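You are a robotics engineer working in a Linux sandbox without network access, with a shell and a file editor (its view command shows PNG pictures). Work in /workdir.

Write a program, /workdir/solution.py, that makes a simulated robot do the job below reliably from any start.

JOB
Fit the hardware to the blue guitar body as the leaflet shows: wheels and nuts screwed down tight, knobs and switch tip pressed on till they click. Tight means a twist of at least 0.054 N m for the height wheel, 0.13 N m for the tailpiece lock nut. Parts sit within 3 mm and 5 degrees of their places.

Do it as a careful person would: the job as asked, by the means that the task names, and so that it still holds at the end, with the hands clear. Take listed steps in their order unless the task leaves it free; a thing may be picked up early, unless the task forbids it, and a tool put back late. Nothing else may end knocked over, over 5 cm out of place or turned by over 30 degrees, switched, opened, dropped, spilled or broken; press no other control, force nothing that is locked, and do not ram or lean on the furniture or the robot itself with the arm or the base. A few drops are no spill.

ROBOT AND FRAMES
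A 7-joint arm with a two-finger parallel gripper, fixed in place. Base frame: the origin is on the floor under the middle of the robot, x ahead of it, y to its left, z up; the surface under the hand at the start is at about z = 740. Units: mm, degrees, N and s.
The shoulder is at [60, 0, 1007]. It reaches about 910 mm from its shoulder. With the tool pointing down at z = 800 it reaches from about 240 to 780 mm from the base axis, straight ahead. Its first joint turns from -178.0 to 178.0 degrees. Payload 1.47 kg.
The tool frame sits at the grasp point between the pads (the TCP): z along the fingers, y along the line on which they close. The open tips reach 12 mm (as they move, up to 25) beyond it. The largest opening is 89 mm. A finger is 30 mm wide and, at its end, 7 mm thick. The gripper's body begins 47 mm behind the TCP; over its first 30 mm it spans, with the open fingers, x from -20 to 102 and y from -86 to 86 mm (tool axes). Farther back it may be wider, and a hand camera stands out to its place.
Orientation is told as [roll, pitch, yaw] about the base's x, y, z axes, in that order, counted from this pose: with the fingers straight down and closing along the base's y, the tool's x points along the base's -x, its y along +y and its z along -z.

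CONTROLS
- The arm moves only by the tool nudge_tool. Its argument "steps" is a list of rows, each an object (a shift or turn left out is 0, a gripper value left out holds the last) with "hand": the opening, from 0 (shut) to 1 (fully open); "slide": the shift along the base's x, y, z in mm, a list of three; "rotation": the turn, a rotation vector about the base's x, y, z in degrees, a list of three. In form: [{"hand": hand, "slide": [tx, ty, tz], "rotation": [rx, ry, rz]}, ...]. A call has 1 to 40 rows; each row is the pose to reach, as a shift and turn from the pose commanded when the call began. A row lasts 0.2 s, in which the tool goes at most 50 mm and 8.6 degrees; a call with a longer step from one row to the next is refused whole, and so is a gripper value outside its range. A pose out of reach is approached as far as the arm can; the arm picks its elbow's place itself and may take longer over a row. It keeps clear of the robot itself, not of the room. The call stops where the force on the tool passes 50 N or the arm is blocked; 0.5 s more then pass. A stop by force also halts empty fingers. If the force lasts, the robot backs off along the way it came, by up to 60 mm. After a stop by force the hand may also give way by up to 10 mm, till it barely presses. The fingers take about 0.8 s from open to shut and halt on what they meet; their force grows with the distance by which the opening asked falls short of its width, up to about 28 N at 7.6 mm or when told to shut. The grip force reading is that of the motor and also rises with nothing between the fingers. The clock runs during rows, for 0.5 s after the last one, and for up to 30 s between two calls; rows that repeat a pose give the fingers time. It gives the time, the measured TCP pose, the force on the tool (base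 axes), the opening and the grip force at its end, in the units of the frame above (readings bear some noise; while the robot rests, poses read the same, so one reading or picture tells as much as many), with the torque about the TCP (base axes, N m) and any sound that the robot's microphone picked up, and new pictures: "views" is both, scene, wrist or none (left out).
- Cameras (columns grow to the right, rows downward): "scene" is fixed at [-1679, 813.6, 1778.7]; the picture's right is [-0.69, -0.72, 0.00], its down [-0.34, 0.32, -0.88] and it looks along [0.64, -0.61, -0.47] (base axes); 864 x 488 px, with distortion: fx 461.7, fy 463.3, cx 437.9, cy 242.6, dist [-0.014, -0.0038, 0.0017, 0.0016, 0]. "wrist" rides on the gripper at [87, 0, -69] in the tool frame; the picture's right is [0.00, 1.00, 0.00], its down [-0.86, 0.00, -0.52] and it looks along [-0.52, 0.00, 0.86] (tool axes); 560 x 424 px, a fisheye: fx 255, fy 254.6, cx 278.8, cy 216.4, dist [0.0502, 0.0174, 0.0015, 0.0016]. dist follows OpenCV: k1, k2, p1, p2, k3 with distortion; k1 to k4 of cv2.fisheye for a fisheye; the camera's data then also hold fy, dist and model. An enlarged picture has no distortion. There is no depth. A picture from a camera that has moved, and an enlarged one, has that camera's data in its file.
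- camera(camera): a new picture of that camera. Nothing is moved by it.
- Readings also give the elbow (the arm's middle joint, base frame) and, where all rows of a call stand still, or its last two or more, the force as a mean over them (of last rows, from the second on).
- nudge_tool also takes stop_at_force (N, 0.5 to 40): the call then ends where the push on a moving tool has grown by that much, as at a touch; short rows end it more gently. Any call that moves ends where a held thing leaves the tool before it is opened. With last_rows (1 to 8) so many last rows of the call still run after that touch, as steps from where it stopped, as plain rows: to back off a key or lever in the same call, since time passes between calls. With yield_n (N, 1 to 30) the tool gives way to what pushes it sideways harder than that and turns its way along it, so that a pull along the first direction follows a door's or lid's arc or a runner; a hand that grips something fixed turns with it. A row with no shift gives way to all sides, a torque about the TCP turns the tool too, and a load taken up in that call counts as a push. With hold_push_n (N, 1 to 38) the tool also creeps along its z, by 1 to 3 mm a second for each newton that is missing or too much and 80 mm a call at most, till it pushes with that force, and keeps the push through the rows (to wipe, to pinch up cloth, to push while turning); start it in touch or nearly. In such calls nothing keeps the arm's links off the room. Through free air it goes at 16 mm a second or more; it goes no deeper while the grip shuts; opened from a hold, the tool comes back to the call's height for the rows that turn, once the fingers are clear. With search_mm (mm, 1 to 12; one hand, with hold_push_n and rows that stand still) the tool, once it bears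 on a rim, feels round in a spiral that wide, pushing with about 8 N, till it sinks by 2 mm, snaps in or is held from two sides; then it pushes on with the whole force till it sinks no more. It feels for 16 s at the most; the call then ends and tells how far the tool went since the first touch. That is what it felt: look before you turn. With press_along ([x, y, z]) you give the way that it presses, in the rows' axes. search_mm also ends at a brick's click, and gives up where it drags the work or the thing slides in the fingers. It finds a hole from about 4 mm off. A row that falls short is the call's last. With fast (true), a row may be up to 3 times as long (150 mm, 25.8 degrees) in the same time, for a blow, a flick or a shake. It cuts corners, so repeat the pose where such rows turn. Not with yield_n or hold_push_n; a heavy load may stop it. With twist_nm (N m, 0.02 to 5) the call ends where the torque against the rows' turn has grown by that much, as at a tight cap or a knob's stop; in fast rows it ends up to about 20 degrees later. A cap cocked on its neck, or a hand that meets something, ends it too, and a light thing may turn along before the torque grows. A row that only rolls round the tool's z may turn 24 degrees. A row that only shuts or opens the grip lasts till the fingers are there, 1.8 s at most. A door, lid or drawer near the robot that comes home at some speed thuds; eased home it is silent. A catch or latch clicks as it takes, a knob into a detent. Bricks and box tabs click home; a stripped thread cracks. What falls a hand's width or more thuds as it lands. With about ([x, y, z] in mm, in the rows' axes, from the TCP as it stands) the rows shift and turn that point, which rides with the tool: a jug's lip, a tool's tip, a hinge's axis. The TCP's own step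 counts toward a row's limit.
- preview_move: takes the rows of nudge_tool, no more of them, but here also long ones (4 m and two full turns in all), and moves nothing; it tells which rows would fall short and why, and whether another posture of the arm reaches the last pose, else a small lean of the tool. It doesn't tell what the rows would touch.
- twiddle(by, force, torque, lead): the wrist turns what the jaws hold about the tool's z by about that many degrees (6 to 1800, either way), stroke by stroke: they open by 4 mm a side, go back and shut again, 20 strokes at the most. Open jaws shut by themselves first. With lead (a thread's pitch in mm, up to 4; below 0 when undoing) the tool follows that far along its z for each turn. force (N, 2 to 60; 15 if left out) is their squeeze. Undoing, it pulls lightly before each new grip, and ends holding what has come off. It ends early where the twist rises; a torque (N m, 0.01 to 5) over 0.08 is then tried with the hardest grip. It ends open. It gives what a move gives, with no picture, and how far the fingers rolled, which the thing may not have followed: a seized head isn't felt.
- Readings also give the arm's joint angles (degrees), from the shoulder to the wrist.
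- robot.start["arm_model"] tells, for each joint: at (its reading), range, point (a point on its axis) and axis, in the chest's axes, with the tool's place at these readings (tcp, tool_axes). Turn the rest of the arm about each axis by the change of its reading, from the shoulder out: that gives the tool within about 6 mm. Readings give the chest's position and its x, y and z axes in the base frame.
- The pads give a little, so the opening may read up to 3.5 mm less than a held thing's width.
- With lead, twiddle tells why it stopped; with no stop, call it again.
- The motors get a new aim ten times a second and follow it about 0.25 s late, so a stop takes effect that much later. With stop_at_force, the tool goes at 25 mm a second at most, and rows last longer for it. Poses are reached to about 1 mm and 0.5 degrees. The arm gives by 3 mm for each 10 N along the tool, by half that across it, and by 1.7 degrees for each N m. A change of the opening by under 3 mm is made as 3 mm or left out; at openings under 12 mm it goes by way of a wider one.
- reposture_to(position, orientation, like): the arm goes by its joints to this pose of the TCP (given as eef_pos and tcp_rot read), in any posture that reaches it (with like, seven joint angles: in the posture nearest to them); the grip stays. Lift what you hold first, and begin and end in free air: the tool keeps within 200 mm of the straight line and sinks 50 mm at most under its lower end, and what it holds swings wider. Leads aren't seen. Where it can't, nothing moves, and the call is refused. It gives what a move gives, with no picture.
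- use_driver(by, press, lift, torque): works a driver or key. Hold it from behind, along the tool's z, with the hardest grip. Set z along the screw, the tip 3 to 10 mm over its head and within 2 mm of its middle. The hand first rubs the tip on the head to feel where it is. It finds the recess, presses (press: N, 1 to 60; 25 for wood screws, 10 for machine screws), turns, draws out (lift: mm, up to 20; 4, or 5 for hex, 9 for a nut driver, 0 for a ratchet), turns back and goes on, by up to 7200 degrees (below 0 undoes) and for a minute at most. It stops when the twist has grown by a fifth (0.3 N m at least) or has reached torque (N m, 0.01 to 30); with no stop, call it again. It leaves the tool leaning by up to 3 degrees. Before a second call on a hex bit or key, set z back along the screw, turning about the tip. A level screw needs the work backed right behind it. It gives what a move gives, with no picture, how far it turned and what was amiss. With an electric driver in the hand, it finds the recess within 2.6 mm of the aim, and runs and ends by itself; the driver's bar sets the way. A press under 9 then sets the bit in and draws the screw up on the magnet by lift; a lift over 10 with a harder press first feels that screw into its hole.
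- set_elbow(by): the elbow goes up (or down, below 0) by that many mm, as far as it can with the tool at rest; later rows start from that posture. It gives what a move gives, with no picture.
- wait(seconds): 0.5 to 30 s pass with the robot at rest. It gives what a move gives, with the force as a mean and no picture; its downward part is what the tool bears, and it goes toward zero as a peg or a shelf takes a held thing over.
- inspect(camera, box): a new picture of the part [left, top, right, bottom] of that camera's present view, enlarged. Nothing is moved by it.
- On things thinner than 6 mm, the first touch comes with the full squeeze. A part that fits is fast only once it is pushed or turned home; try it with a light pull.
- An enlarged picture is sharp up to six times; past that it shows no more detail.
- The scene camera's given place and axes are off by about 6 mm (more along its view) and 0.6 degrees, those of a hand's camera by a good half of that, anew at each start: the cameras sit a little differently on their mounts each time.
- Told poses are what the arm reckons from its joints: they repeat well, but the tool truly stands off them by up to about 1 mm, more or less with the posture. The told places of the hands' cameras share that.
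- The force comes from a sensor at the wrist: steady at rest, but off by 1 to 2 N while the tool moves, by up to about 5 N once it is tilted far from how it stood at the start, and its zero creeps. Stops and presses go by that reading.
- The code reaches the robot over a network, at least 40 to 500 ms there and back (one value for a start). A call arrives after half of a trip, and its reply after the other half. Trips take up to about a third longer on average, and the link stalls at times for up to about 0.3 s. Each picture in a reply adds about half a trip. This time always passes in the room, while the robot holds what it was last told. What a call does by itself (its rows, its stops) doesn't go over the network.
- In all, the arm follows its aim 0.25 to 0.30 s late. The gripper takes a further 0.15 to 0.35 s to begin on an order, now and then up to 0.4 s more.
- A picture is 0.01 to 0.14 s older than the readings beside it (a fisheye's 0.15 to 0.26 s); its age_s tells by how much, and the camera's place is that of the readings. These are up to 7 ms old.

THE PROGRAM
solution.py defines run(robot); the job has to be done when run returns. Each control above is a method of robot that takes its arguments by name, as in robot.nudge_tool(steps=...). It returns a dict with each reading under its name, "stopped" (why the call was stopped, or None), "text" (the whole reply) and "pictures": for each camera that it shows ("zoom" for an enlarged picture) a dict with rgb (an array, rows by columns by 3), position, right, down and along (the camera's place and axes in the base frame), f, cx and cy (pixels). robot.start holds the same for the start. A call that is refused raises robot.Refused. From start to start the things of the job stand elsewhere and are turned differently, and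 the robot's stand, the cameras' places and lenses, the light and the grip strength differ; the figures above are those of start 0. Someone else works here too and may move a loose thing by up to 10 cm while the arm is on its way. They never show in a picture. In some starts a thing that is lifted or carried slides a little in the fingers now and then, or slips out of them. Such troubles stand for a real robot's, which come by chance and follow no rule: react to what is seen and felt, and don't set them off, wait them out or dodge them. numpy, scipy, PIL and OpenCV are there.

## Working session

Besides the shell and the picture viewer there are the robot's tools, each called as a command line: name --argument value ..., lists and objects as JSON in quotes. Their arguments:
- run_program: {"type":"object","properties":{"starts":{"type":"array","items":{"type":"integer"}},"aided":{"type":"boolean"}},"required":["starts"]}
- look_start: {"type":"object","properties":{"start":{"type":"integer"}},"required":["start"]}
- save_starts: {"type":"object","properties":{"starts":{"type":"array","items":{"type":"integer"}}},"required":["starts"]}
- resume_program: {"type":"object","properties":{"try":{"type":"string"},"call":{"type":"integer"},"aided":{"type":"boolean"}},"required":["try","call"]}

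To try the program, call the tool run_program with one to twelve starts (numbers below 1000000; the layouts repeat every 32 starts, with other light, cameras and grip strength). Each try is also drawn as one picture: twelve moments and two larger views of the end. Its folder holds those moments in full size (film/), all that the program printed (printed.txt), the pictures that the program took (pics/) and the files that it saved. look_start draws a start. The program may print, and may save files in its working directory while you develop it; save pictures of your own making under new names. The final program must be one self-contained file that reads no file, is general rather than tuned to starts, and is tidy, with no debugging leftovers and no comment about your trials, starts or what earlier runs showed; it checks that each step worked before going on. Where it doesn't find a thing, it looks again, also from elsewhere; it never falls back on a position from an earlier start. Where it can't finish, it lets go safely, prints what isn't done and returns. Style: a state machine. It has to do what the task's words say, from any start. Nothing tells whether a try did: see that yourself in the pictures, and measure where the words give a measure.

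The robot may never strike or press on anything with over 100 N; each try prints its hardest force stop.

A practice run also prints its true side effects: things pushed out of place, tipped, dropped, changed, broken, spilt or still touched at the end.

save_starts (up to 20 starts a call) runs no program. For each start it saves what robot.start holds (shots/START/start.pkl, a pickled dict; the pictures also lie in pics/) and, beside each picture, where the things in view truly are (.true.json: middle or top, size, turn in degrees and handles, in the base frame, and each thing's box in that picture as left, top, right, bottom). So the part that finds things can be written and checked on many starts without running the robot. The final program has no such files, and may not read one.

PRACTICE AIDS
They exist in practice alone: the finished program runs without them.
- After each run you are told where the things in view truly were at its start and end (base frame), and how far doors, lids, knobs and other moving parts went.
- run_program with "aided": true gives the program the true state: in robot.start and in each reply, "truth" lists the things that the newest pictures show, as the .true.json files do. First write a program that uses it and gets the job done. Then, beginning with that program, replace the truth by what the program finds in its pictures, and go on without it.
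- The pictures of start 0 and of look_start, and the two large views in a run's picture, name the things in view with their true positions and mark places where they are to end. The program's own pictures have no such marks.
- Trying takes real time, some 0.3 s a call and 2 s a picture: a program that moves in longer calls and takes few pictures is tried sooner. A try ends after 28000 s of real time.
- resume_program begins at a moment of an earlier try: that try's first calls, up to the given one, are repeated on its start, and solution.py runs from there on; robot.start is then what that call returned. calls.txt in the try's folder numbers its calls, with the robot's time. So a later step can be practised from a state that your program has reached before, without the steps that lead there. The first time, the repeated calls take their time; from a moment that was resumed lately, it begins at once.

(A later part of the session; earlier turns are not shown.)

```bash
cd /workdir; cat src/d_parts.py src/e_arm.py
```

```text
# ---------------------------------------------------------------- the things of the job (mm)

BODY_OUTLINE = [
    (210, -6), (208, 50), (202, 78), (192, 102), (177, 123), (158, 138), (138, 148), (117, 154), (90, 154), (66, 150),
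    (49, 144), (28, 133), (-13, 112), (-30, 105), (-48, 103), (-61, 106), (-102, 122), (-124, 126), (-145, 127),
    (-165, 126), (-188, 118), (-196, 110), (-204, 98), (-206, 90), (-204, 78), (-192, 66), (-171, 56), (-162, 49),
    (-155, 40), (-150, 28), (-143, 27), (-143, -27), (-148, -28), (-145, -48), (-146, -56), (-150, -62), (-165, -76),
    (-170, -86), (-169, -96), (-164, -106), (-156, -114), (-146, -118), (-132, -120), (-112, -121), (-83, -117),
    (-37, -105), (-25, -104), (-17, -106), (0, -112), (26, -131), (44, -142), (70, -152), (96, -156), (119, -156),
    (144, -151), (162, -142), (177, -128), (192, -106), (202, -79), (208, -50)]
BODY_HEIGHT = 44.0
BOARD_HALF, BOARD_HEIGHT, BOARD_RIM = (450.0, 175.0), 13.0, 4.0
CAVITY_HALF = (19.85, 35.85)

# Places on the body: from the middle of its top, towards the tail and away from the knobs.
NECK_CAVITY, BRIDGE_CAVITY, SWITCH = (-91, 0), (11, 0), (-111, 84)
POSTS, STUDS = [(55, 37), (55, -37)], [(99, 41), (99, -41)]
INNER_POTS, OUTER_POTS = [(71, -88), (123, -76)], [(101, -128), (153, -112)]

POST = [Solid([(2, 0, 0), (2, 18, 0.3), (1, 19, 1)])]
STUD = [Solid([(3, 0, 0), (3, 25, 0.3), (2, 26, 1)])]
POT = [Solid([(3, 2, 0), (3, 10.1, 1), (2.17, 11, 1)])]
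LEVER = [Solid([(6, 0, 0), (6, 5, 0.5), (5, 6, 1)]), Solid([(3.6, 6, 0), (3.6, 11.5, 1)]),
         Solid([(1.75, 11.5, 0), (1.75, 21.4, 0.3), (1.16, 22, 1)])]
FITTINGS = ([(at, POST) for at in POSTS] + [(at, STUD) for at in STUDS]
            + [(at, POT) for at in INNER_POTS + OUTER_POTS] + [(SWITCH, LEVER)])


def joined(list_of_edges):
    return sum(list_of_edges[1:], list_of_edges[0])


class Kind:
    """A kind of part: its solids about its foot's middle, the lines drawn on it, and its colour."""

    def __init__(self, name, solids, marks, colour, pitch, grip_heights):
        self.name, self.solids, self.colour, self.grip_heights = name, solids, colour, grip_heights
        self.edges = joined([s.edges(pitch) for s in solids] + marks)
        self.hull = np.vstack([s.hull() for s in solids])
        self.half, self.height = self.hull[:, :2].max(0), self.hull[:, 2].max()
        self.middle = Z * self.height / 2
        self.radius = np.linalg.norm(self.hull - self.middle, axis=1).max()
        self.round = not solids[0].half.any()

    def distance(self, points):
        return np.min([s.distance(points) for s in self.solids], 0)


def knob(name, colour):
    return Kind(name, [Solid([(12.5, 0, 1), (11.9, 12.5, 0.4), (10.6, 14, 0.4)])],
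                [marking((0, 0, 14.2), 7), marking((0, 0, 0), 3.3, facing=-1, pitch=0.8)], colour, 1.3, (1, 12.5))


def humbucker(name, colour):
    poles = [marking((x, y, 26.5), 2.3, weight=0.5) for x in (-9, 9) for y in range(-25, 26, 10)]
    return Kind(name, [Solid([(2, 0, 1), (2, 25, 0.5), (1.2, 26, 0)], (17, 33))], poles, colour, 2.0, (0, 25))


def holes(spacing, radius, height):
    return [marking((0, y, z), radius, facing=1 if z else -1) for y in (-spacing, spacing) for z in (0, height)]


SPACER = Kind("spacer", [Solid([(6.5, 0, 1), (6.5, 7.6, 1)])],
              [marking((0, 0, 7.6), 3.3, pitch=0.8), marking((0, 0, 0), 3.3, facing=-1, pitch=0.8)], "black", 0.9, (0, 7.6))
WHEEL = Kind("height wheel", [Solid([(8.85, 2.5, 1), (8.85, 6.8, 1)]), Solid([(4.5, 0, 1), (4.5, 2.5, 0)])],
             [marking((0, 0, 6.8), 2.3, pitch=0.6)], "gold", 1.0, (2.5, 6.8))
TAILPIECE = Kind("tailpiece", [Solid([(9, 0, 1), (9, 10, 0.6), (8.1, 11, 0.3)], (0, 41))], holes(41, 4.1, 11), "steel", 2.0, (0, 10))
BRIDGE = Kind("bridge", [Solid([(6.3, 0, 1), (6.3, 9.3, 0.6), (5.7, 9.9, 0.2)], (0, 37))]
              + [Solid([(0.1, 9.9, 0), (0.1, 13.3, 0.5)], (1.4, 3.9), (0, 10.4 * (i - 2.5), 0), 4) for i in range(6)],
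              holes(37, 2.7, 9.9), "steel", 1.8, (0, 9.3))
NUT = Kind("lock nut", [Solid([(8.35, 0, 1), (8.35, 9, 0.5), (7.7, 9.1, 0), (7.6, 10.3, 0), (7, 11, 1)])],
           [marking((0, 0, 0), 3.2, facing=-1, pitch=0.8)], "steel", 1.0, (0, 9))
BLACK_HUMBUCKER, GOLD_HUMBUCKER = humbucker("black humbucker", "black"), humbucker("gold humbucker", "gold")
PICKUP_RING = Kind("pickup ring", [Solid([(2, 0, 1), (2, 6.7, 1)], (21, 43.5))],
                   [marking((0, 0, 6.7), 0.01, (19.5, 35.4), pitch=2.0)], "cream", 2.0, (0, 6.7))
AMBER_KNOB, BLACK_KNOB = knob("amber knob", "gold"), knob("black knob", "black")
SWITCH_RING = Kind("switch ring", [Solid([(17, 0, 0.3), (17, 1.6, 1)])], [marking((0, 0, 1.6), 6.5)], "cream", 1.5, (0, 1.6))
SWITCH_TIP = Kind("switch tip", [Solid([(3.85, 0, 1), (5, 11.2, 0), (4, 14.8, 0), (1.8, 16, 0)])],
                  [marking((0, 0, 0), 2.1, facing=-1, pitch=0.7)], "cream", 0.7, (2, 14))

# The work board's stands: place, the parts that wait on them, and the stand itself.
STAND_HEIGHT = 8.0
PEG = [Solid([(5, 0, 0), (5, 8, 1)]), Solid([(2, 8, 0), (2, 12, 1)])]
RAILS = [block((-19, y - 3, 0), (19, y + 3, 8)) for y in (-41, 41)]
STANDS = [((275, -125), WHEEL, PEG), ((330, -125), WHEEL, PEG), ((275, -68), SPACER, PEG), ((330, -68), SPACER, PEG),
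          ((400, -100), SWITCH_RING, [Solid([(11, 0, 0), (11, 8, 1)]), Solid([(5.5, 8, 0), (5.5, 12, 1)])]),
          ((400, -25), None, [Solid([(6, 0, 0), (6, 8, 1)]), Solid([(1.5, 8, 0), (1.5, 12, 1)])]),
          ((-325, 0), PICKUP_RING, RAILS), ((-405, 0), PICKUP_RING, RAILS)]


def body_edges():
    """Edges of the bare body: its outline, and its exact features."""
    path = np.column_stack([BODY_OUTLINE, np.zeros(len(BODY_OUTLINE))])
    outline = swept_edges(path, 0 * path, [(0, -BODY_HEIGHT, 0), (0, -1.5, 1)], 5.0)
    cavities = [marking((*at, -0.15), 0.5, np.subtract(CAVITY_HALF, 0.5), pitch=2.0) for at in (NECK_CAVITY, BRIDGE_CAVITY)]
    fittings = [s.edges(1.0).placed(Pose((*at, 0))) for at, solids in FITTINGS for s in solids]
    return outline, joined(cavities), joined(fittings)


OUTLINE_EDGES, CAVITY_EDGES, FITTING_EDGES = body_edges()


# ---------------------------------------------------------------- the arm and its hand

FINGERS_DOWN = np.diag([-1.0, 1.0, -1.0])
FULL_OPENING = 88.9
PAD_SETBACK = 1.5


def tip_reach(opening):
    """How far the finger tips stand beyond the TCP; they swing on links."""
    return math.sqrt(55.0 ** 2 - (opening / 2 - 9) ** 2) - 29.9


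def hand_axes(yaw, lean=(0, 0, 0)):
    """Tool axes with the camera's side towards a bearing, then leaned by a rotation vector in degrees."""
    return spin(np.radians(lean)) @ turn(Z, yaw + 180) @ FINGERS_DOWN


def yaw_and_lean(R):
    lean = swing(-Z, R[:, 2])
    return bearing(lean.T @ R[:, 0]), turn_vector(lean)


def hand_boxes(opening):
    """The hand as boxes (low corner, high corner) in tool axes: each finger from its tip up, then the rest."""
    tip, y = tip_reach(opening), opening / 2
    finger = [((-15, y, tip - 40), (15, y + 2, tip - PAD_SETBACK)), ((-16, y + 2, tip - 42), (16, y + 7, tip)),
              ((-9, y + 7, tip - 36), (9, y + 14, tip - 10)), ((-18, y + 1, tip - 54), (18, y + 24, tip - 36)),
              ((-18, min(y + 1, 12), -77), (18, y + 41, tip - 50))]
    mirrored = [((low[0], -high[1], low[2]), (high[0], -low[1], high[2])) for low, high in finger]
    rest = [((-20, -48, -77), (102, 48, -47)), ((-40, -58, -150), (106, 58, -77)), ((-46, -46, -290), (46, 46, -150))]
    return np.array(finger + mirrored + rest, float)


def behind_hand(points, eye, opening):
    """Which points (tool axes) the fingers or the palm hide from an eye."""
    boxes = np.vstack([hand_boxes(opening)[:10], [((-20, -48, -77), (20, 48, -47))]])
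    rays = (points - eye)[..., None, :]
    rays = np.where(np.abs(rays) < 1e-9, 1e-9, rays)
    a, b = (boxes[:, 0] - eye) / rays, (boxes[:, 1] - eye) / rays
    enter, leave = np.minimum(a, b).max(-1), np.maximum(a, b).min(-1)
    return ((enter < leave) & (enter < 1) & (leave > 0)).any(-1)


def finger_edges(opening):
    """The sides of the finger ends as the hand's camera sees them, in tool axes."""
    tip, rows = tip_reach(opening), []
    for side in (1, -1):
        for x, y, low, high in ((15, 6.8, -10, -3), (-15, 0.2, -28, -4)):
            faces = (X, side * Y) if x > 0 else (-X, -side * Y)
            rows += [[x, side * (opening / 2 + y), tip + z, *Z, *faces[0], *faces[1], 0] for z in np.linspace(low, high, 15)]
    return Edges(rows)


def box_points(low, high, spacing):
    """Points on the faces of a box."""
    ticks = [np.linspace(a, b, int((b - a) / spacing) + 2) for a, b in zip(low, high)]
    grid = np.stack(np.meshgrid(*ticks), -1).reshape(-1, 3)
    return grid[(np.isclose(grid, low) | np.isclose(grid, high)).any(1)]


@functools.lru_cache(maxsize=None)
def hand_points(opening):
    """Points on the finger ends, and points on the rest of the hand."""
    boxes = hand_boxes(opening)
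    ends = [0, 1, 2, 5, 6, 7]
    return (np.vstack([box_points(*boxes[i], 3.5) for i in ends]),
            np.vstack([box_points(*box, 14) for i, box in enumerate(boxes) if i not in ends]))


class Trouble(Exception):
    """A step did not work as planned."""


class Arm:
    """Moves the tool, and knows which poses the joints allow."""

    def __init__(self, robot):
        self.robot = robot
        model = robot.start["arm_model"]
        chest = Pose(robot.start["chest position"], np.array(robot.start["chest axes"]).T)
        self.zero, self.limits = np.array(model["at"]), np.array(model["range"])
        self.points, self.axes = chest @ np.array(model["point"]), unit(np.array(model["axis"]) @ chest.R.T)
        self.shoulder = self.points[1]
        self.bias = np.zeros(3)
        self.note(robot.start, Pose())
        self.home = self.tool

    def note(self, reply, aim):
        """Takes in a reply. The tool lands within a millimetre of its aim; a larger gap means that the aim has moved."""
        axes = Rotation.from_euler("xyz", reply["tcp_rot"], degrees=True).as_matrix() @ FINGERS_DOWN
        self.tool = Pose(reply["eef_pos"] - self.bias, axes)
        shift, twist = self.tool.p - aim.p, turn_vector(axes @ aim.R.T)
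        shift *= np.where(np.abs(shift) > 1.1, 1, 0.2)
        twist *= 1 if np.abs(twist).max() > 0.7 else 0.2
        self.aim = Pose(aim.p + shift, spin(np.radians(twist)) @ aim.R)
        self.joints = np.array(reply["joint angles"])
        self.opening, self.squeeze = reply["gripper_width"], reply["finger_force"]
        self.force, self.torque = np.array(reply["contact_force"]), np.array(reply["wrist_torque"])
        self.stopped, self.text = reply["stopped"], reply["text"]

    def chain(self, joints):
        """The tool's pose, and the joints' points and axes, at given readings."""
        link, points, axes = Pose(), [], []
        for point, axis, change in zip(self.points, self.axes, np.radians(joints - self.zero)):
            points.append(link @ point)
            axes.append(link.R @ axis)
            R = spin(axis * change)
            link = link @ Pose(point - R @ point, R)
        return link @ self.home, np.array(points), np.array(axes)

    def azimuth(self, point):
        return bearing(point - self.shoulder)

    def roll_of(self, pose):
        """About the last joint's reading for a pose."""
        return wrap(self.azimuth(pose.p - 247 * pose.axis) - yaw_and_lean(pose.R)[0])

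    def posture(self, pose, margin=6.0):
        """Joint readings for a pose with the elbow up and room to spare, or None."""
        if np.linalg.norm(pose.p - 247 * pose.axis - self.shoulder) > 725:
            return None
        q = np.array([self.azimuth(pose.p - 247 * pose.axis), 0, 0, 105, 0, 75, self.roll_of(pose)], float)
        freedom = np.array([1, 1, 0.02, 1, 1, 1, 1])
        for _ in range(25):
            tool, points, axes = self.chain(q)
            error = np.r_[pose.p - tool.p, 200 * cv2.Rodrigues(pose.R @ tool.R.T)[0].ravel()]
            if np.linalg.norm(error) < 1:
                spare = np.minimum(q - self.limits[:, 0], self.limits[:, 1] - q).min()
                bent = np.linalg.norm(points[5] - self.shoulder) < 641
                return q if spare > margin and bent else None
            J = np.vstack([np.cross(axes, tool.p - points).T, 200 * axes.T])
            step = np.degrees(freedom * (J.T @ np.linalg.solve(J * freedom @ J.T + 50 * np.eye(6), error)))
            q += step * min(1, 25 / np.abs(step).max())
        return None

    def between(self, start, end, share):
        """A pose on the straight way between two, turning the way that the last joint allows."""
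        (yaw0, lean0), (yaw1, lean1) = yaw_and_lean(start.R), yaw_and_lean(end.R)
        sweep = wrap(self.azimuth(end.p - 247 * end.axis) - self.azimuth(start.p - 247 * start.axis))
        twist = sweep - (self.roll_of(end) - self.roll_of(start))
        if abs(wrap(yaw1 - yaw0)) < 15:
            twist = wrap(yaw1 - yaw0)
        return Pose(start.p + share * (end.p - start.p), hand_axes(yaw0 + share * twist, lean0 + share * (lean1 - lean0)))

    def way(self, poses, stride=40.0):
        """Poses a row apart that lead from the tool through the given ones."""
        rows = [self.aim]
        for end in poses:
            start = rows[-1]
            fine = [self.between(start, end, share) for share in np.linspace(0, 1, 5)]
            turned = sum(np.linalg.norm(turn_vector(b.R @ a.R.T)) for a, b in zip(fine, fine[1:]))
            count = math.ceil(max(np.linalg.norm(end.p - start.p) / stride, turned / 7.5, 1))
            rows += [self.between(start, end, (i + 1) / count) for i in range(count)]
        return rows[1:]

    def send(self, poses, opening=None, **options):
        """One call, with a row for each pose."""
        start = self.aim
        rows = [{"slide": (pose.p - start.p).tolist(), "rotation": turn_vector(pose.R @ start.R.T).tolist()} for pose in poses]
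        if opening is not None:
            rows[0]["hand"] = float(np.clip(opening / FULL_OPENING, 0, 1))
        self.note(self.robot.nudge_tool(steps=rows, **options), poses[-1])

    def move(self, *poses, opening=None, stride=40.0):
        """Goes through poses in free air."""
        left = self.way(poses, stride)
        while left:
            count = 1
            while count < min(len(left), 39) and np.linalg.norm(turn_vector(left[count].R @ self.aim.R.T)) < 170:
                count += 1
            self.send(left[:count] + [left[count - 1]], opening)
            if self.stopped or np.linalg.norm(self.tool.p - left[count - 1].p) > 12:
                raise Trouble(f"the arm did not get where it was sent ({self.stopped})")
            left, opening = left[count:], None

    def raise_elbow(self):
        """Rolls of the tool make the elbow sink sideways; this brings it back up."""
        upright = self.posture(self.tool, 0)
        if upright is not None and np.abs(self.joints - upright)[[2, 4]].max() > 20:
            self.note(self.robot.set_elbow(by=100), self.aim)

    def grip(self, opening):
        self.send([self.aim] * 3, opening)

    def feel(self, shift, force, stride=1.0):
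        """Moves by a shift till something pushes back; tells whether it did."""
        count = min(40, math.ceil(np.linalg.norm(shift) / stride))
        self.send([self.aim.shifted(shift * (i + 1) / count) for i in range(count)], stop_at_force=force)
        return bool(self.stopped)

    def twiddle(self, **options):
        self.note(self.robot.twiddle(**options), self.aim)
```

```bash
cd /workdir; cat src/f_world.py src/g_eyes.py src/h_body.py src/i_scout.py
```

```text
# ---------------------------------------------------------------- what stands where

MAP_LOW, MAP_SIZE = np.array([-700.0, -400.0]), (1400, 1000)
LEAFLET_HALF, LEAFLET_RISE, LEAFLET_RUN, LEAFLET_DEPTH = 210.0, 265.0, 150.0, 195.0


class Part:
    def __init__(self, kind, pose, fitted=False):
        self.kind, self.pose, self.fitted = kind, pose, fitted

    @property
    def centre(self):
        return self.pose @ self.kind.middle


class Relief:
    """The height of everything, on a millimetre grid that lies along the work board."""

    def __init__(self, board, heights):
        self.board, self.heights, self.grown = board, heights, {}

    def cells(self, points):
        return self.board.local(points)[..., :2] - MAP_LOW

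    def at(self, points, margin=0):
        if margin not in self.grown:
            disc = cv2.getStructuringElement(cv2.MORPH_ELLIPSE if margin < 5 else cv2.MORPH_RECT, (2 * margin + 1,) * 2)
            self.grown[margin] = cv2.dilate(self.heights, disc)
        cell = np.clip(np.rint(self.cells(points)).astype(int), 0, np.subtract(MAP_SIZE, 1))
        return self.grown[margin][cell[..., 1], cell[..., 0]]

    def clearance(self, points, margin=0):
        return (points[..., 2] - self.at(points, margin)).min(-1)

    def fill(self, outline, height):
        cv2.fillPoly(self.heights, [np.rint(self.cells(outline) * 16).astype(np.int32)], float(height), shift=4)

    def add(self, solid, pose):
        """Raises the relief to a solid's upper side."""
        hull = pose @ solid.hull()
        planes = ConvexHull(np.column_stack([self.cells(hull), hull[:, 2]])).equations
        low = np.clip(np.floor(self.cells(hull).min(0)).astype(int), 0, MAP_SIZE)
        high = np.clip(np.ceil(self.cells(hull).max(0)).astype(int) + 1, 0, MAP_SIZE)
        patch = self.heights[low[1]:high[1], low[0]:high[0]]
        if patch.size:
            inside = np.zeros(patch.shape, np.uint8)
            cv2.fillConvexPoly(inside, cv2.convexHull(np.rint((self.cells(hull) - low) * 16).astype(np.int32)), 1, shift=4)
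            roofs = np.unique(planes[planes[:, 2] > 0.15].round(4), axis=0)
            cells = np.dstack(np.meshgrid(np.arange(low[0], high[0]), np.arange(low[1], high[1])))
            top = (-(cells @ roofs[:, :2].T + roofs[:, 3]) / roofs[:, 2]).min(-1)
            np.maximum(patch, np.where(inside > 0, top, 0), out=patch, casting="unsafe")

    def hides(self, points, eye):
        """Which points have something between them and an eye."""
        rays = unit(eye - points)
        way = points[:, None] + rays[:, None] * np.r_[2:20:1.5, 20:100:4][:, None]
        return (way[..., 2] < self.at(way) - 1.0).any(1)


def level(outline, z=0.0):
    return np.column_stack([outline, np.full(len(outline), z)])


def rectangle(half, at=(0, 0), z=0.0):
    return level(np.array([(1, 1), (-1, 1), (-1, -1), (1, -1)]) * half + at, z)


class World:
    """The body, the work board (top face), the leaflet (front edge) and the parts as last seen."""

    def __init__(self, body):
        self.body = body
        self.board = body @ Pose((1, 0, -BODY_HEIGHT))
        self.leaflet = None
        self.parts = []

    @property
    def bench(self):
        return self.board.p[2] - BOARD_HEIGHT

    def relief(self, without=(), bare=False):
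        """Everything but the given parts; if bare, only the broad surfaces."""
        relief = Relief(self.board, np.full(MAP_SIZE[::-1], self.bench, np.float32))
        relief.fill(self.board @ rectangle(np.subtract(BOARD_HALF, 0.5)), self.board.p[2])
        relief.fill(self.body @ level(BODY_OUTLINE), self.body.p[2])
        if self.leaflet is not None:
            for rise in np.arange(0, LEAFLET_RISE + 1, 5.0):
                front = max(rise - 5, 0) * LEAFLET_RUN / LEAFLET_RISE
                half = (LEAFLET_HALF + 3, (LEAFLET_DEPTH - front) / 2)
                relief.fill(self.leaflet @ rectangle(half, (0, front + half[1])), self.bench + rise)
        if bare:
            return relief
        for at, solids in FITTINGS:
            for solid in solids:
                relief.add(solid, self.body @ Pose((*at, 0)))
        for at, _, solids in STANDS:
            for solid in solids:
                relief.add(solid, self.board @ Pose((*at, 0)))
        for part in self.parts:
            if part not in without:
                for solid in part.kind.solids:
                    relief.add(solid, part.pose)
        return relief


def hand_clearance(relief, tool, opening, margin=1):
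    """How far the finger ends stay above things, and the rest of the hand (with more room round it)."""
    ends, rest = hand_points(round(opening))
    return min(relief.clearance(tool @ ends, margin), relief.clearance(tool @ rest, 8) - 4)


# ---------------------------------------------------------------- looking


class Eyes:
    """The hand's camera: where to put it, and its pictures."""

    def __init__(self, robot, arm):
        self.robot, self.arm = robot, arm
        picture = robot.start["pictures"]["wrist"]
        self.lens = {key: picture[key] for key in ("f", "fy", "cx", "cy", "dist")}
        self.size = np.array(picture["rgb"].shape[1::-1])
        self.seat = arm.tool.inverse() @ Pose(picture["position"], np.array([picture[k] for k in ("right", "down", "along")]).T)
        self.mount = Pose()
        self.grip_offset = np.zeros(3)

    def fisheye(self, local):
        """Pixels in the plain picture of points in the camera's axes."""
        off = np.hypot(local[..., 0], local[..., 1])[..., None] + 1e-9
        theta = np.arctan2(off, local[..., 2:])
        bent = theta * (1 + sum(k * theta ** (2 * i + 2) for i, k in enumerate(self.lens["dist"])))
        return local[..., :2] / off * bent * [self.lens["f"], self.lens["fy"]] + [self.lens["cx"], self.lens["cy"]]

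    def in_sight(self, tool, points, opening):
        """The share of points that the camera sees past the hand."""
        local = tool.local(points)
        pixels = self.fisheye(self.seat.local(local))
        inside = (pixels > 12).all(1) & (pixels < self.size - 12).all(1) & (np.linalg.norm(pixels - self.size / 2, axis=1) < 230)
        return (inside & ~behind_hand(local, self.seat.p, opening)).mean()

    def stance(self, relief, eye, points, opening=FULL_OPENING):
        """A tool pose with the camera at eye and the points in sight, or None."""
        outward = np.cross(heading(self.arm.azimuth(eye)), Z)
        now = self.arm.roll_of(self.arm.tool)
        choices = []
        for lean in (0, 15, 30, 45):
            for roll in [now, *range(-150, 151, 15)]:
                R = hand_axes(self.arm.azimuth(eye) - roll, outward * lean)
                tool = Pose(eye - R @ self.seat.p, R)
                seen = self.in_sight(tool, points, opening)
                choices.append((abs(roll - now) + 0.3 * abs(roll) + 5 * lean + 1500 * (1 - seen), seen, tool))
        for _, seen, tool in sorted(choices, key=lambda choice: choice[0]):
            near = np.linalg.norm((tool.p - self.arm.shoulder)[:2]) < 195
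            if seen > 0.6 and not near and hand_clearance(relief, tool, opening, 8) > 12 and self.arm.posture(tool, 12) is not None:
                return tool
        return None

    def shoot(self, points):
        """An enlarged picture round some points, from where the hand is."""
        pixels = self.fisheye((self.arm.tool @ self.seat @ self.mount).local(points))
        middle, half = (pixels.max(0) + pixels.min(0)) / 2, max(np.ptp(pixels, axis=0).max() / 2, 40)
        low = np.clip(middle - half, 0, self.size - 40)
        box = np.r_[low, np.clip(middle + half, low + 40, self.size)]
        picture = self.robot.inspect(camera="wrist", box=[int(b) for b in box])["pictures"]["zoom"]
        return View(picture, self.seat, self.mount, self.arm.opening)


def ball(centre, radius):
    return centre + radius * np.vstack([np.eye(3), -np.eye(3), [np.zeros(3)]])


def travel(arm, relief, goal, opening=None, load=None, room=14.0):
    """Goes up, across and down to a pose, no higher than the way needs. load: points of a held thing, in tool axes."""
    widths = {round(arm.opening), round(arm.opening if opening is None else opening)}

    def lack(pose):
        clear = min(hand_clearance(relief, pose, width, 8) for width in widths)
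        if load is not None:
            clear = min(clear, relief.clearance(pose @ load, 8))
        return max(room - clear, 0)

    count = int(np.linalg.norm(goal.p - arm.tool.p) / 12 + abs(arm.roll_of(goal) - arm.roll_of(arm.tool)) / 8) + 2
    way = [arm.between(arm.aim, goal, i / count) for i in range(count + 1)]
    for pose in way[1:-1]:
        out = (pose.p - arm.shoulder) * [1, 1, 0]
        pose.p += unit(out) * max(215 - np.linalg.norm(out), 0)
    lifts = np.array([lack(pose) for pose in way])
    heights = np.array([pose.p[2] for pose in way]) + lifts
    heights = np.minimum(np.maximum.accumulate(heights), np.maximum.accumulate(heights[::-1])[::-1])
    heights = np.maximum.reduce([heights, np.r_[heights[0], heights[:-1]], np.r_[heights[1:], heights[-1]]])
    way = [Pose([*pose.p[:2], z], pose.R) for pose, z in zip(way, heights)]
    if opening is not None and lifts[0] > 0:
        arm.move(way[0])
    arm.move(*way[:-1:3], way[-1], goal, opening=opening)
    arm.raise_elbow()


# ---------------------------------------------------------------- finding the body and truing the camera

ROUGH_BENCH = 740.0


def rough_body(rgb, project):
    """The body's pose to a few millimetres from its blue, and how well it matched (1 at best)."""
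    step, low, z = 5.0, np.array([-500.0, -1000.0]), ROUGH_BENCH + BOARD_HEIGHT + BODY_HEIGHT
    cells = np.dstack(np.meshgrid(np.arange(320), np.arange(400)))
    colour = sample(rgb.astype(np.float32), project(np.dstack([cells * step + low, np.full(cells.shape[:2], z)])))
    blue = (colour[..., 2] - colour[..., 0]) / (colour[..., 2] + colour[..., 0] + 20) > 0.15
    unknown = (colour.max(-1) < 45) | (colour.min(-1) > 190)
    evidence = np.where(blue, 1, np.where(unknown, 0, -1)).astype(np.float32)
    best = (-1.0, None)
    for yaw in range(0, 360, 3):
        inside = np.zeros((105, 105), np.uint8)
        outline = level(BODY_OUTLINE) @ turn(Z, yaw).T
        cv2.fillPoly(inside, [np.rint((outline[:, :2] / step + 52) * 16).astype(np.int32)], 1, shift=4)
        template = 2.0 * inside - cv2.dilate(inside, np.ones((9, 9), np.uint8))
        _, score, _, at = cv2.minMaxLoc(cv2.matchTemplate(evidence, template.astype(np.float32), cv2.TM_CCORR))
        if score / np.abs(template).sum() > best[0]:
            best = (score / np.abs(template).sum(), Pose([*(np.add(at, 52) * step + low), z], turn(Z, yaw)))
    return best[1], best[0]


def by_hand(points, view):
    return view.behind_hand(points)


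def calibrate(body, mount, views, reaches):
    """Fits the body's pose, at the height it has, and the camera's error on its mount together."""
    edges = CAVITY_EDGES + FITTING_EDGES
    for reach in reaches:
        stiffness = 8 / np.r_[20, 20, 0.001, np.radians([0.05, 0.05, 5]), [4] * 3, np.radians([0.5] * 3)] ** 2
        off = np.r_[np.zeros(3), np.cross(body.axis, Z), -mount.p, -np.radians(turn_vector(mount.R))]
        H, g = np.diag(stiffness), stiffness * off
        for view in views:
            view.camera = view.told @ mount
            points, normal, gap, found, weight, scale = match_edges(edges, body, view, reach, by_hand)
            J = np.hstack(edge_equations(points, normal, view, body.p))
            w = trust(gap, found, weight, reach, scale)
            H += J.T @ (J * w[:, None])
            g += J.T @ (w * gap)
        step = np.linalg.solve(H, g)
        body = Pose(body.p + step[:3], spin(step[3:6]) @ body.R)
        mount = mount @ Pose(step[6:9], spin(step[9:]))
    for view in views:
        view.camera = view.told @ mount
    return body, mount


def patch(frame, u, v, z=0.0):
    """A grid of points over ranges of a frame's x and y."""
    return frame @ level(np.dstack(np.meshgrid(np.linspace(*u, 5), np.linspace(*v, 5))).reshape(-1, 2), z)


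def find_leaflet(world, view):
    """The middle of the leaflet's front edge on the bench, from where its white paper begins; or None."""
    u, v = np.arange(-400, 560, 2.0), np.arange(178, 330, 1.0)
    grid = world.board @ np.dstack([*np.meshgrid(u, v), np.full((len(v), len(u)), -BOARD_HEIGHT)])
    colour = sample(view.rgb, view.project(grid)).astype(float)
    bench = np.median(colour[:20][colour[:20].max(-1) > 0], 0)
    paper = (colour.min(-1) > 1.3 * bench.min()) & (np.ptp(colour / bench.mean(), axis=-1) < 0.25 * colour.mean(-1) / bench.mean())
    paper = cv2.morphologyEx(paper.astype(np.uint8), cv2.MORPH_OPEN, np.ones((3, 21), np.uint8))
    columns = np.flatnonzero(paper.any(0))
    front = np.column_stack([u[columns], v[paper.argmax(0)[columns]]])
    best = np.zeros(len(front), bool)
    for a, b in zip(front[::4], front[50::4]):
        on_line = np.abs(np.cross(level(front - a), unit(level([b - a])))[:, 2]) < 2.5
        best = on_line if on_line.sum() > best.sum() and abs(bearing(b - a)) < 20 else best
    if best.sum() < 100:
        return None
    slope, offset = np.polyfit(*front[best].T, 1)
    middle = (front[best, 0].min() + front[best, 0].max()) / 2
    return world.board @ Pose((middle, slope * middle + offset, -BOARD_HEIGHT), turn(Z, bearing((1, slope))))


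class Scout:
    """Finds out where everything is."""

    def __init__(self, robot, arm, eyes):
        self.robot, self.arm, self.eyes = robot, arm, eyes
        self.world = None

    def look(self, eye, points, relief=None):
        """A view of some points from eye, or None if the camera cannot get there."""
        relief = relief or self.world.relief()
        tool = self.eyes.stance(relief, eye, points, self.arm.opening)
        if tool is None:
            return None
        travel(self.arm, relief, tool)
        return self.eyes.shoot(points)

    def find_body(self):
        arm, eyes = self.arm, self.eyes
        picture = self.robot.start["pictures"]["wrist"]
        for azimuth in (0, 50, -50, 100, -100, None):
            camera = arm.tool @ eyes.seat
            body, match = rough_body(picture["rgb"], lambda points: eyes.fisheye(camera.local(points)))
            if match > 0.4:
                break
            if azimuth is None:
                raise Trouble("the guitar body is not in sight")
            arm.move(Pose([*arm.tool.p[:2], ROUGH_BENCH + 350], arm.tool.R))
            arm.move(Pose(heading(azimuth) * 400 + Z * (ROUGH_BENCH + 350), hand_axes(azimuth)))
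            picture = self.robot.camera(camera="wrist")["pictures"]["wrist"]
        arm.move(Pose([*arm.tool.p[:2], max(arm.tool.p[2], ROUGH_BENCH + 330)], arm.tool.R), opening=FULL_OPENING)
        self.world = World(body)
        view = self.look(body @ (0, 30, 360), patch(body, (-230, 250), (-170, 170)))
        if view is None:
            raise Trouble("the guitar body is out of reach")
        body, match = rough_body(view.rgb, view.project)
        body = fit_pose(OUTLINE_EDGES + CAVITY_EDGES, body, [view], (10, 10, 6, 6, 3, 3), (20, 20, 1, 0.05, 0.05, 5), by_hand)
        self.world = world = World(body)
        for u in (90, 0, 180):
            points = patch(world.board, (u - 290, u + 290), (170, 280), -BOARD_HEIGHT)
            view = self.look(body @ (u, 80, 360), points)
            world.leaflet = view and find_leaflet(world, view)
            if world.leaflet:
                return
        world.leaflet = world.board @ Pose((90, BOARD_HALF[1] + 25, -BOARD_HEIGHT))

    def true_camera(self):
        """Feels the height of the body, then fits the camera's mount to views of the body from all round."""
        arm, eyes, world = self.arm, self.eyes, self.world
        relief, spot = world.relief(), world.body @ (-35, -55, 0)
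        above = Pose(spot + Z * (tip_reach(20) + 12), hand_axes(arm.azimuth(spot)))
        travel(arm, relief, above, opening=20)
        fingers = eyes.shoot(arm.tool @ ball(Z * 12, 24))
        if not arm.feel(-Z * 24, 2.0, 0.6):
            raise Trouble("the body's top was not felt")
        body = Pose([*world.body.p[:2], arm.tool.p[2] - tip_reach(arm.opening)], world.body.R)
        arm.move(above)
        views, tools = [], []
        for roll, height in ((-30, 70), (-150, 110), (-90, 70), (30, 110), (150, 70), (90, 110)):
            travel(arm, relief, Pose(body @ (25, -10, height), hand_axes(arm.azimuth(body.p) - roll)), opening=FULL_OPENING)
            tools.append(arm.tool)
            views += [eyes.shoot(patch(body, *ranges, 10)) for ranges in (((-125, 35), (-45, 95)), ((45, 165), (-140, 50)))]
        seats = [tool.inverse() @ view.told for tool, view in zip(tools, views[::2])]
        eyes.seat = Pose(np.mean([seat.p for seat in seats], 0), Rotation.from_matrix([seat.R for seat in seats]).mean().as_matrix())
        arm.bias = np.mean([tool.p - (view.told @ eyes.seat.inverse()).p for tool, view in zip(tools, views[::2])], 0)
        arm.aim = arm.aim.shifted(-arm.bias)
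        body, eyes.mount = calibrate(body, Pose(), views, (7, 7, 5, 5, 4, 3, 3, 2, 2, 1, 1, 0.6, 0.6, 0.6))
        match = agreement(CAVITY_EDGES + FITTING_EDGES, body, views, by_hand)[0]
        print("cal", body.p, turn_vector(body.R), eyes.mount.p, turn_vector(eyes.mount.R), match)
        if match < 0.45:
            raise Trouble("the body's fittings are not where its outline puts them")
        fingers.camera, fingers.tool = fingers.told @ eyes.mount, fingers.told @ eyes.seat.inverse()
        seen = fit_pose(finger_edges(fingers.opening), fingers.tool, [fingers], (1.5, 1, 0.5, 0.5), (1, 1, 0.01, 0.01, 0.01, 0.01))
        eyes.grip_offset = fingers.tool.local(seen.p) * Y
        print("fingers", fingers.tool.local(seen.p), eyes.seat.p, arm.bias)
        self.world = World(body)
        self.world.leaflet = world.leaflet
```

```bash
cd /workdir; cat mech.py p_m1.py; cat devrun.py mk.sh pr py devs.py; cat p_collect.py
```

```text
def startup(robot):
    global arm,eyes,sc,w,R
    R=robot; arm=Arm(robot); eyes=Eyes(robot,arm); sc=Scout(robot,arm,eyes)
    n,L=min(LAYOUTS.items(),key=lambda kv:np.linalg.norm(np.subtract(kv[1]['eef'],arm.tool.p)))
    TAG[0]='start'; sc.find_body(); sc.true_camera(); w=sc.world
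    for name,c,y,tilt in L['things']:
        if name in KINDS:
            k=KINDS[name]; w.parts.append(Part(k,Pose(np.array(c,float)-k.middle,turn(Z,y))))
def say(t):
    print(t,'| p',w.body.local(arm.tool.p),'F',arm.force,'T',arm.torque,'w',arm.opening,arm.squeeze,'|',(arm.stopped or '')[:60],'|',
          ' / '.join(l for l in arm.text.split('\n') if not l.startswith(('joints allow','stopped','mean f','time','eef','tcp','contact_f','wrist_t','gripper_w','finger_f','joint an','elbow','chest','truth'))) [:400])
def locate(part):
    c=part.centre; k=part.kind; views=[]; base=yaw_and_lean(arm.tool.R)[0]; rel=w.relief()
    for a in (0,120,240):
        v=sc.look(c+heading(base+a)*60+Z*190,ball(c,k.radius+8),rel)
        if v: views.append(v)
    p=fit_pose(k.edges,part.pose,views,(2,2,1,1,.5,.5),(3,3,1,.1,.1,.1 if k.round else 3),by_hand)
    print('locate',k.name,p.p-part.pose.p,agreement(k.edges,p,views,by_hand)); part.pose=p
def pick(part,yaw,tip,extra=10):
    k=part.kind; width=2*k.half[0] if k.round or abs(math.sin(math.radians(yaw-bearing(part.pose.R[:,0]))))>.7 else 2*k.half[1]
    A=hand_axes(yaw); t=Pose(part.pose.p+Z*(tip+tip_reach(width))-A@eyes.grip_offset,A)
    travel(arm,w.relief(),t.shifted(Z*(k.height+12)),opening=width+extra); arm.move(t,stride=5); say('at grasp'); arm.grip(0); say('gripped')
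    held=arm.tool.inverse()@part.pose; w.parts.remove(part); arm.move(t.shifted(Z*30),stride=10); return held
def hover(part,held,goal,up,yaw,pts=None):
    k=part.kind
    if k.round: goal=Pose(goal.p,hand_axes(yaw)@held.R)
    t=goal.shifted(Z*up)@held.inverse()
    travel(arm,w.relief(),t.shifted(Z*5),load=held@k.hull); arm.move(t); TAG[0]='hover '+k.name
    v=eyes.shoot(np.vstack([ball(goal.p+Z*up,k.radius+8),ball(goal.p,k.radius)]))
    p=fit_pose(k.edges,v.tool@held,[v],(1.5,1,1,.5,.5),(1,1,.15,.3,.3,.01 if k.round else 1),by_hand)
    new=v.tool.inverse()@p; print('in hand',held.p,new.p,turn_vector(new.R@held.R.T),agreement(k.edges,p,[v],by_hand))
    b=fit_pose(CAVITY_EDGES+FITTING_EDGES,w.body,[v],(1,1,.5,.5),(1,1,.01,.001,.001,.001),by_hand); print('body seen',b.p-w.body.p)
    OVER.append((len(SHOTS)-1,k.name,p.p,p.R))
    new=Pose([(held.p[0]*2+new.p[0])/3,new.p[1],held.p[2]],held.R if k.round else new.R)
    arm.move(goal.shifted(Z*up)@new.inverse()); print('off',(arm.tool@new).p-goal.p); return new
OVER=[]
def foot(held): return w.body.local((arm.tool@held).p)
def release(part,held,extra=8):
    part.pose=arm.tool@held; w.parts.append(part); arm.grip(arm.opening+extra); say('released'); arm.move(arm.tool.shifted(Z*45),stride=10)
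    TAG[0]='after '+part.kind.name; v=eyes.shoot(ball(part.centre,part.kind.radius+15))
    p=fit_pose(part.kind.edges,part.pose,[v],(2,2,1,1,.5,.5),(.3,.3,3,.1,.1,.1),by_hand); print('after',w.body.local(p.p))
def get(kind): return [p for p in w.parts if p.kind is kind and p.pose.p[2]<770][0]
def place(at,z=0): return w.body@Pose((*at,z))
def done(): save(over=OVER,mount=(eyes.mount.p,eyes.mount.R),body=(w.body.p,w.body.R))

def inhand(k,h):
    v=eyes.shoot(ball((arm.tool@h)@k.middle,k.radius+6)); p=fit_pose(k.edges,v.tool@h,[v],(2,1.5,1,1,.5,.5),(1,1,1,5,5,5),by_hand); n=v.tool.inverse()@p
    print('    inhand',n.p-h.p,turn_vector(swing(h.axis,n.axis)))
def trials(k,h,at,top,depth):
    g=Pose(place(at,top+1.5).p,(arm.aim@h).R)@h.inverse(); inhand(k,h)
    for mode in ('feel8','search'):
        for off in ((.9,0),(0,.9),(-1.4,-.6)):
            t=g.shifted(g.R@[*off,0]); arm.move(t.shifted(Z*3),t); t0=R.last['time']
            if mode=='feel8': arm.feel(-Z*depth,8,.5)
            else: arm.send([arm.aim]*3,hold_push_n=6,search_mm=3)
            print(k.name,mode,off,'foot',foot(h)-[*at,0],'F',arm.force,round(R.last['time']-t0),[l[:230] for l in arm.text.split('\n')[12:] if not l.startswith(('joints','mean','chest','truth'))] if mode=='search' else '')
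            arm.move(Pose([*arm.aim.p[:2],g.p[2]+2],arm.aim.R),stride=4)
        inhand(k,h)
    arm.move(g)

def extra(): return [l[:200] for l in arm.text.split('\n')[1:] if not l.startswith(('joints','mean','chest','truth','eef','tcp','contact_f','wrist_t','gripper_w','finger_f','joint an','elbow'))]
def press(base,steps,dz=1):
    for i in range(steps):
        arm.send([base.shifted(-Z*dz*(i+1))]*3); arm.aim=base.shifted(-Z*dz*(i+1))
        print('  press',i,np.round(w.body.local(arm.tool.p)[2],1),arm.force,extra())
        if arm.force[2]>33: break
    arm.move(base)
def twist(n):
    arm.grip(0); base=arm.aim; t0=arm.torque[2]; out=[]
    for i in range(n):
        g=base@Pose(R=turn(Z,2*(i+1))); arm.send([g]*3); arm.aim=g; out.append(arm.torque[2]-t0)
        if extra(): print(extra())
        if abs(out[-1])>.3: break
    print('  twist',np.array(out))
def run(robot):
    robot=Spy(robot); startup(robot); yaw=bearing(w.body.R[:,1]); ux=yaw-90
    k,at=AMBER_KNOB,INNER_POTS[0]
    p=get(k); locate(p); h=pick(p,yaw,4); h=hover(p,h,place(at),14,yaw)
    g=Pose(place(at,12.5).p,(arm.aim@h).R)@h.inverse()
    for off in ((.7,0),(0,.7),(-.7,0),(0,-.7),(1.2,0),(0,1.2),(0,0)):
        t=g.shifted(g.R@[*off,0]); arm.move(t.shifted(Z*3),t); f0=foot(h)-[*at,0]; arm.feel(-Z*5,8,.5); print('knob',off,f0,foot(h)-[*at,0],extra()[1:])
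        if off!=(0,0): arm.move(Pose([*arm.aim.p[:2],g.p[2]+2],arm.aim.R),stride=4)
    arm.feel(-Z*8,3,.5); print(foot(h),extra()); release(p,h)
    t=Pose(place(at,25+tip_reach(8)).p,hand_axes(yaw)); arm.move(t,opening=8); arm.feel(-Z*10,2,.5); print('top',w.body.local(arm.tool.p)[2]-tip_reach(8))
    press(arm.aim,14); arm.feel(-Z*6,2,.5); print('top',w.body.local(arm.tool.p)[2]-tip_reach(8)); arm.move(t.shifted(Z*20))
    at=POSTS[0]; p=get(WHEEL); locate(p); h=pick(p,yaw,0.9); h=hover(p,h,place(at),22,yaw); arm.feel(-Z*15,8); arm.feel(-Z*8,3,.5); print(foot(h))
    arm.twiddle(by=1800,lead=0.7,force=15,torque=0.075); say('twiddle'); twist(14); release(p,h)
    # tip
    p=get(SWITCH_TIP); k=p.kind; c=p.centre; views=[]; rel=w.relief(); TAG[0]='tip'
    for a in (0,120,240): views.append(sc.look(c+heading(a)*50+Z*150,ball(c,16),rel))
    best=max((fit_pose(k.edges,Pose(c-heading(a)*8,swing(Z,heading(a))),views,(3,2,2,1,1,.5,.5),(3,3,1,10,10,20),by_hand) for a in range(0,360,20)),key=lambda q:agreement(k.edges,q,views,by_hand)[0])
    p.pose=best; print('tip',w.board.local(best.p),best.axis,agreement(k.edges,best,views,by_hand)); OVER.append((len(SHOTS)-1,k.name,best.p,best.R))
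    done()
import pickle
np.set_printoptions(precision=2,suppress=True,linewidth=200)
SHOTS=[]; TRUTH={}; TAG=['']
class Spy:
    """dev wrapper: records pictures and truth"""
    def __init__(s,robot): s.r=robot; s.start=robot.start; s.Refused=robot.Refused; s.n=0; s.last=robot.start; s.see(robot.start)
    def see(s,r):
        for t in r.get('truth') or []: TRUTH[(t['name'],tuple(t['centre']))]=t
        if 'eef_pos' in r: s.last=r
        for k,p in (r.get('pictures') or {}).items():
            if k!='scene': SHOTS.append(dict(p,rgb=cv2.imencode('.png',p['rgb'])[1],tag=TAG[0],cam=k,call=s.n,eef=s.last['eef_pos'],rpy=s.last['tcp_rot'],width=s.last['gripper_width']))
        return r
    def __getattr__(s,name):
        def call(**kw):
            s.n+=1; return s.see(getattr(s.r,name)(**kw))
        return call
def save(**kw): pickle.dump(dict(shots=SHOTS,truth=list(TRUTH.values()),**kw),open('data.pkl','wb'))
KINDS={'amber speed knob':AMBER_KNOB,'black speed knob':BLACK_KNOB,'black humbucker':BLACK_HUMBUCKER,'gold humbucker':GOLD_HUMBUCKER,'saddle bridge':BRIDGE,'tailpiece':TAILPIECE,'tailpiece lock nut':NUT,'switch tip':SWITCH_TIP,'height wheel':WHEEL,'tailpiece spacer':SPACER,'pickup ring':PICKUP_RING,'switch ring':SWITCH_RING}
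#!/bin/bash
# usage: mk.sh [dev program]  -> solution.py
cd /workdir
if [ -n "$1" ]; then cat src/[a-y]_*.py devrun.py "$1" > solution.py; else cat src/*.py > solution.py; fi
python3 -c "import ast;ast.parse(open('solution.py').read())"
#!/bin/bash
# print a run's log compactly: pr 018 [grep -v pattern]
f=$(ls -d /workdir/runs/$1* | tail -1)/printed.txt
grep -v "${2:-@@@}" $f | sed 's/np.float64//g; s/\([0-9]\.[0-9][0-9]\)[0-9]*/\1/g; s/stopped in row \([0-9]*\): the force on the tool changed by as/row\1/; s/  */ /g' | cut -c1-${W:-200}
#!/bin/bash
# run a dev script with /workdir on the path
PYTHONPATH=$PYTHONPATH:/workdir exec python3 "$@"
# dev: load all sources
from dev import *
import glob as _g, time
for _f in sorted(_g.glob('/workdir/src/[a-y]_*.py')): exec(compile(open(_f).read(),_f,'exec'))
exec(open('/workdir/devv.py').read().split('\n',2)[2])
exec(open('/workdir/devrun.py').read().split('def save')[1].split('\n',1)[1])
np.set_printoptions(precision=2,suppress=True,linewidth=200)
LAY=json.load(open('/workdir/layouts.json'))
class FakeRobot:
    def __init__(s,n): s.start=pickle.load(open(f'/workdir/shots/{n}/start.pkl','rb'))
def tool_of(s): return Pose(s['eef'],Rotation.from_euler('xyz',s['rpy'],degrees=True).as_matrix()@FINGERS_DOWN)
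SEAT=Pose([86.6,0,-68.6],np.array([[0,1,0],[-.8563,0,-.5165],[-.5165,0,.8563]]).T)
def V(s,mount=None): return View(s,SEAT,mount or Pose(),s['width'])
def run(robot):
    robot=Spy(robot); arm=Arm(robot); eyes=Eyes(robot,arm); sc=Scout(robot,arm,eyes)
    n,L=min(LAYOUTS.items(),key=lambda kv:np.linalg.norm(np.subtract(kv[1]['eef'],arm.tool.p)))
    TAG[0]='body'; sc.find_body(); w=sc.world
    lf=[t for t in L['things'] if 'leaflet' in t[0]]
    print('leaflet',w.leaflet.p,bearing(w.leaflet.R[:,0]),(Pose([*lf[0][1][:2],740],turn(Z,lf[0][2]))@[0,-96.5,0],lf[0][2]) if lf else '')
    TAG[0]='leaflet'; eyes.shoot(w.leaflet@np.array([[30,0,0],[210,0,0],[210,60,110],[30,60,110.]]))
    TAG[0]='cal'; sc.true_camera(); w=sc.world; board=w.board
    print('true',L['board'],board.p)
    rel=w.relief(); log=[]
    def look(eye,pts,tag):
        TAG[0]=tag
        try: v=sc.look(eye,pts,rel)
        except Trouble as e: print(tag,e,arm.joints); return
        if v is None: print('no stance',tag)
        else: log.append((tag,arm.joints,arm.posture(arm.tool)))
    for (u,v),ur,vr in (((170,-140),(40,300),(-235,-30)),((370,-110),(260,510),(-235,10)),((370,100),(260,510),(-20,230)),((170,140),(40,300),(-30,240)),
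                   ((-360,100),(-540,-190),(-30,240)),((-330,-110),(-540,-110),(-235,30))):
        look(board@[u,v,290],patch(board,ur,vr),'survey')
    things=[t for t in L['things'] if t[0] in KINDS]
    seen=set()
    for i,(name,c,y,tilt) in sorted(enumerate(things),key=lambda t:arm.azimuth(np.array(t[1][1])),reverse=True):
        k=KINDS[name]; c=np.array(c,float)
        if k in(WHEEL,SPACER,PICKUP_RING,SWITCH_RING):
            if k in seen or int(n)%3: continue
            seen.add(k)
        pts=ball(c,k.radius+12); ring=c+np.array([heading(a)*k.half[0] for a in range(0,360,45)])-[0,0,4]
        base=yaw_and_lean(arm.tool.R)[0]
        for j,a in enumerate((0,120,240)):
            for off,up in ((75,185),(50,195),(25,200),(0,215)):
                eye=c+heading(base+a)*off+[0,0,up]
                if rel.hides(ring,eye).mean()<.4 and eyes.stance(rel,eye,pts) is not None: break
            look(eye,pts,f'part{i}')
    print('swivel max',np.abs([l[1][2] for l in log]).max(), 'j7 diff',np.abs([l[1][6]-l[2][6] for l in log if l[2] is not None]).max())
    save(things=things,layout=n,log=log,mount=(eyes.mount.p,eyes.mount.R),body=(w.body.p,w.body.R),leaflet=(w.leaflet.p,w.leaflet.R))
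```

```bash
cd /workdir; ls runs runs/020*; tail -20 runs/020*/printed.txt | cut -c1-250; tail -8 runs/020*/calls.txt | cut -c1-700; cat dev.py devv.py
```

```text
runs:
002_start1
003_start12
004_start12
005_start3
006_start0
006_start1
006_start2
006_start4
006_start5
006_start6
006_start7
006_start8
007_start10
007_start11
007_start12
007_start13
007_start14
007_start15
007_start3
007_start9
008_start12
009_start12
010_start12
011_start12
012_start6
013_start15
013_start9
014_start12
015_start12
016_start12
017_start12
018_start12
019_start12
020_start12

runs/020_start12:
calls.txt
film
film.png
pics
printed.txt
solution.py
  twist [ 0.   -0.02  0.    0.   -0.02 -0.02 -0.01 -0.01 -0.01 -0.03  0.    0.   -0.01 -0.01]
released | p [54.77 36.6  26.17] F [0.4 0.6 0.2] T [-0.09  0.07 -0.01] w 26.0 0.1 |  | 
after [54.78 37.02  1.  ]
Traceback (most recent call last):
  File "solution.py", line 1077, in run
    for a in (0,120,240): views.append(sc.look(c+heading(a)*50+Z*150,ball(c,16),rel))
                                       ~~~~~~~^^^^^^^^^^^^^^^^^^^^^^^^^^^^^^^^^^^^^^
  File "solution.py", line 904, in look
    travel(self.arm, relief, tool)
    ~~~~~~^^^^^^^^^^^^^^^^^^^^^^^^
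  File "solution.py", line 810, in travel
    arm.move(*way[:-1:3], way[-1], goal, opening=opening)
    ~~~~~~~~^^^^^^^^^^^^^^^^^^^^^^^^^^^^^^^^^^^^^^^^^^^^^
  File "solution.py", line 595, in move
    raise Trouble(f"the arm did not get where it was sent ({self.stopped})")
<run_path>.Trouble: the arm did not get where it was sent (None)
132 285.4 s inspect
133 289.6 s nudge_tool
134 290.6 s set_elbow
135 290.8 s inspect
136 292.9 s nudge_tool
137 294.3 s set_elbow
138 294.5 s inspect
139 296.3 s nudge_tool
import numpy as np, json, glob, cv2, os
from PIL import Image
def load(path):
    d=json.load(open(path.replace('.png','.json')))
    d={k:(np.array(v) if isinstance(v,list) else v) for k,v in d.items()}
    d['rgb']=np.array(Image.open(path).convert('RGB'))
    return d
def montage(imgs,cols,out,scale=1.0,labels=None):
    imgs=[np.ascontiguousarray(i) for i in imgs]
    h=max(i.shape[0] for i in imgs); w=max(i.shape[1] for i in imgs)
    rows=(len(imgs)+cols-1)//cols
    M=np.zeros((rows*h,cols*w,3),np.uint8)
    for k,i in enumerate(imgs):
        if i.ndim==2: i=np.dstack([i]*3)
        M[k//cols*h:k//cols*h+i.shape[0],k%cols*w:k%cols*w+i.shape[1]]=i
    if scale!=1: M=cv2.resize(M,None,fx=scale,fy=scale,interpolation=cv2.INTER_AREA)
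    if labels:
        for k,l in enumerate(labels):
            cv2.putText(M,str(l),(int(k%cols*w*scale)+3,int(k//cols*h*scale)+14),0,0.45,(255,255,0),1,cv2.LINE_AA)
    Image.fromarray(M).save(out)
import pickle
def data(run):
    f=sorted(glob.glob(f'/workdir/runs/{run}/data.pkl' if 'start' in run else f'/workdir/runs/{run}*/data.pkl'))[-1]
    d=pickle.load(open(f,'rb'))
    for s in d['shots']: s['rgb']=cv2.imdecode(s['rgb'],1)
    return d
from dev import *
exec(open('/workdir/src/a_geom.py').read()); exec(open('/workdir/src/b_shape.py').read()); exec(open('/workdir/src/c_vision.py').read())
def draw(view, items, crop=None, up=1):
    im=view.rgb.copy()
    if up!=1: im=cv2.resize(im,None,fx=up,fy=up,interpolation=cv2.INTER_CUBIC)
    for e,p in items:
        i,w=facing_edges(e,p,view); uv=(view.project(p@e.point[i])+.5)*up-.5
        for u in uv:
            if np.abs(u).max()<5000: cv2.circle(im,(int(round(u[0]*16)),int(round(u[1]*16))),16,(255,0,0),-1,cv2.LINE_AA,4)
    return im
def ortho(view,pose,u0,u1,v0,v1,res):
    U,V=np.meshgrid(np.arange(u0,u1,res),np.arange(v1,v0,-res))
    uv=view.project(pose@np.dstack([U,V,0*U])).astype('f4')
    return cv2.remap(view.rgb,uv,None,cv2.INTER_CUBIC)
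```

```bash
cd /workdir; cat > solution.py <<'E'
def run(robot):
    print(robot.start['text'][:900])
E
```

```text
(no output)
```

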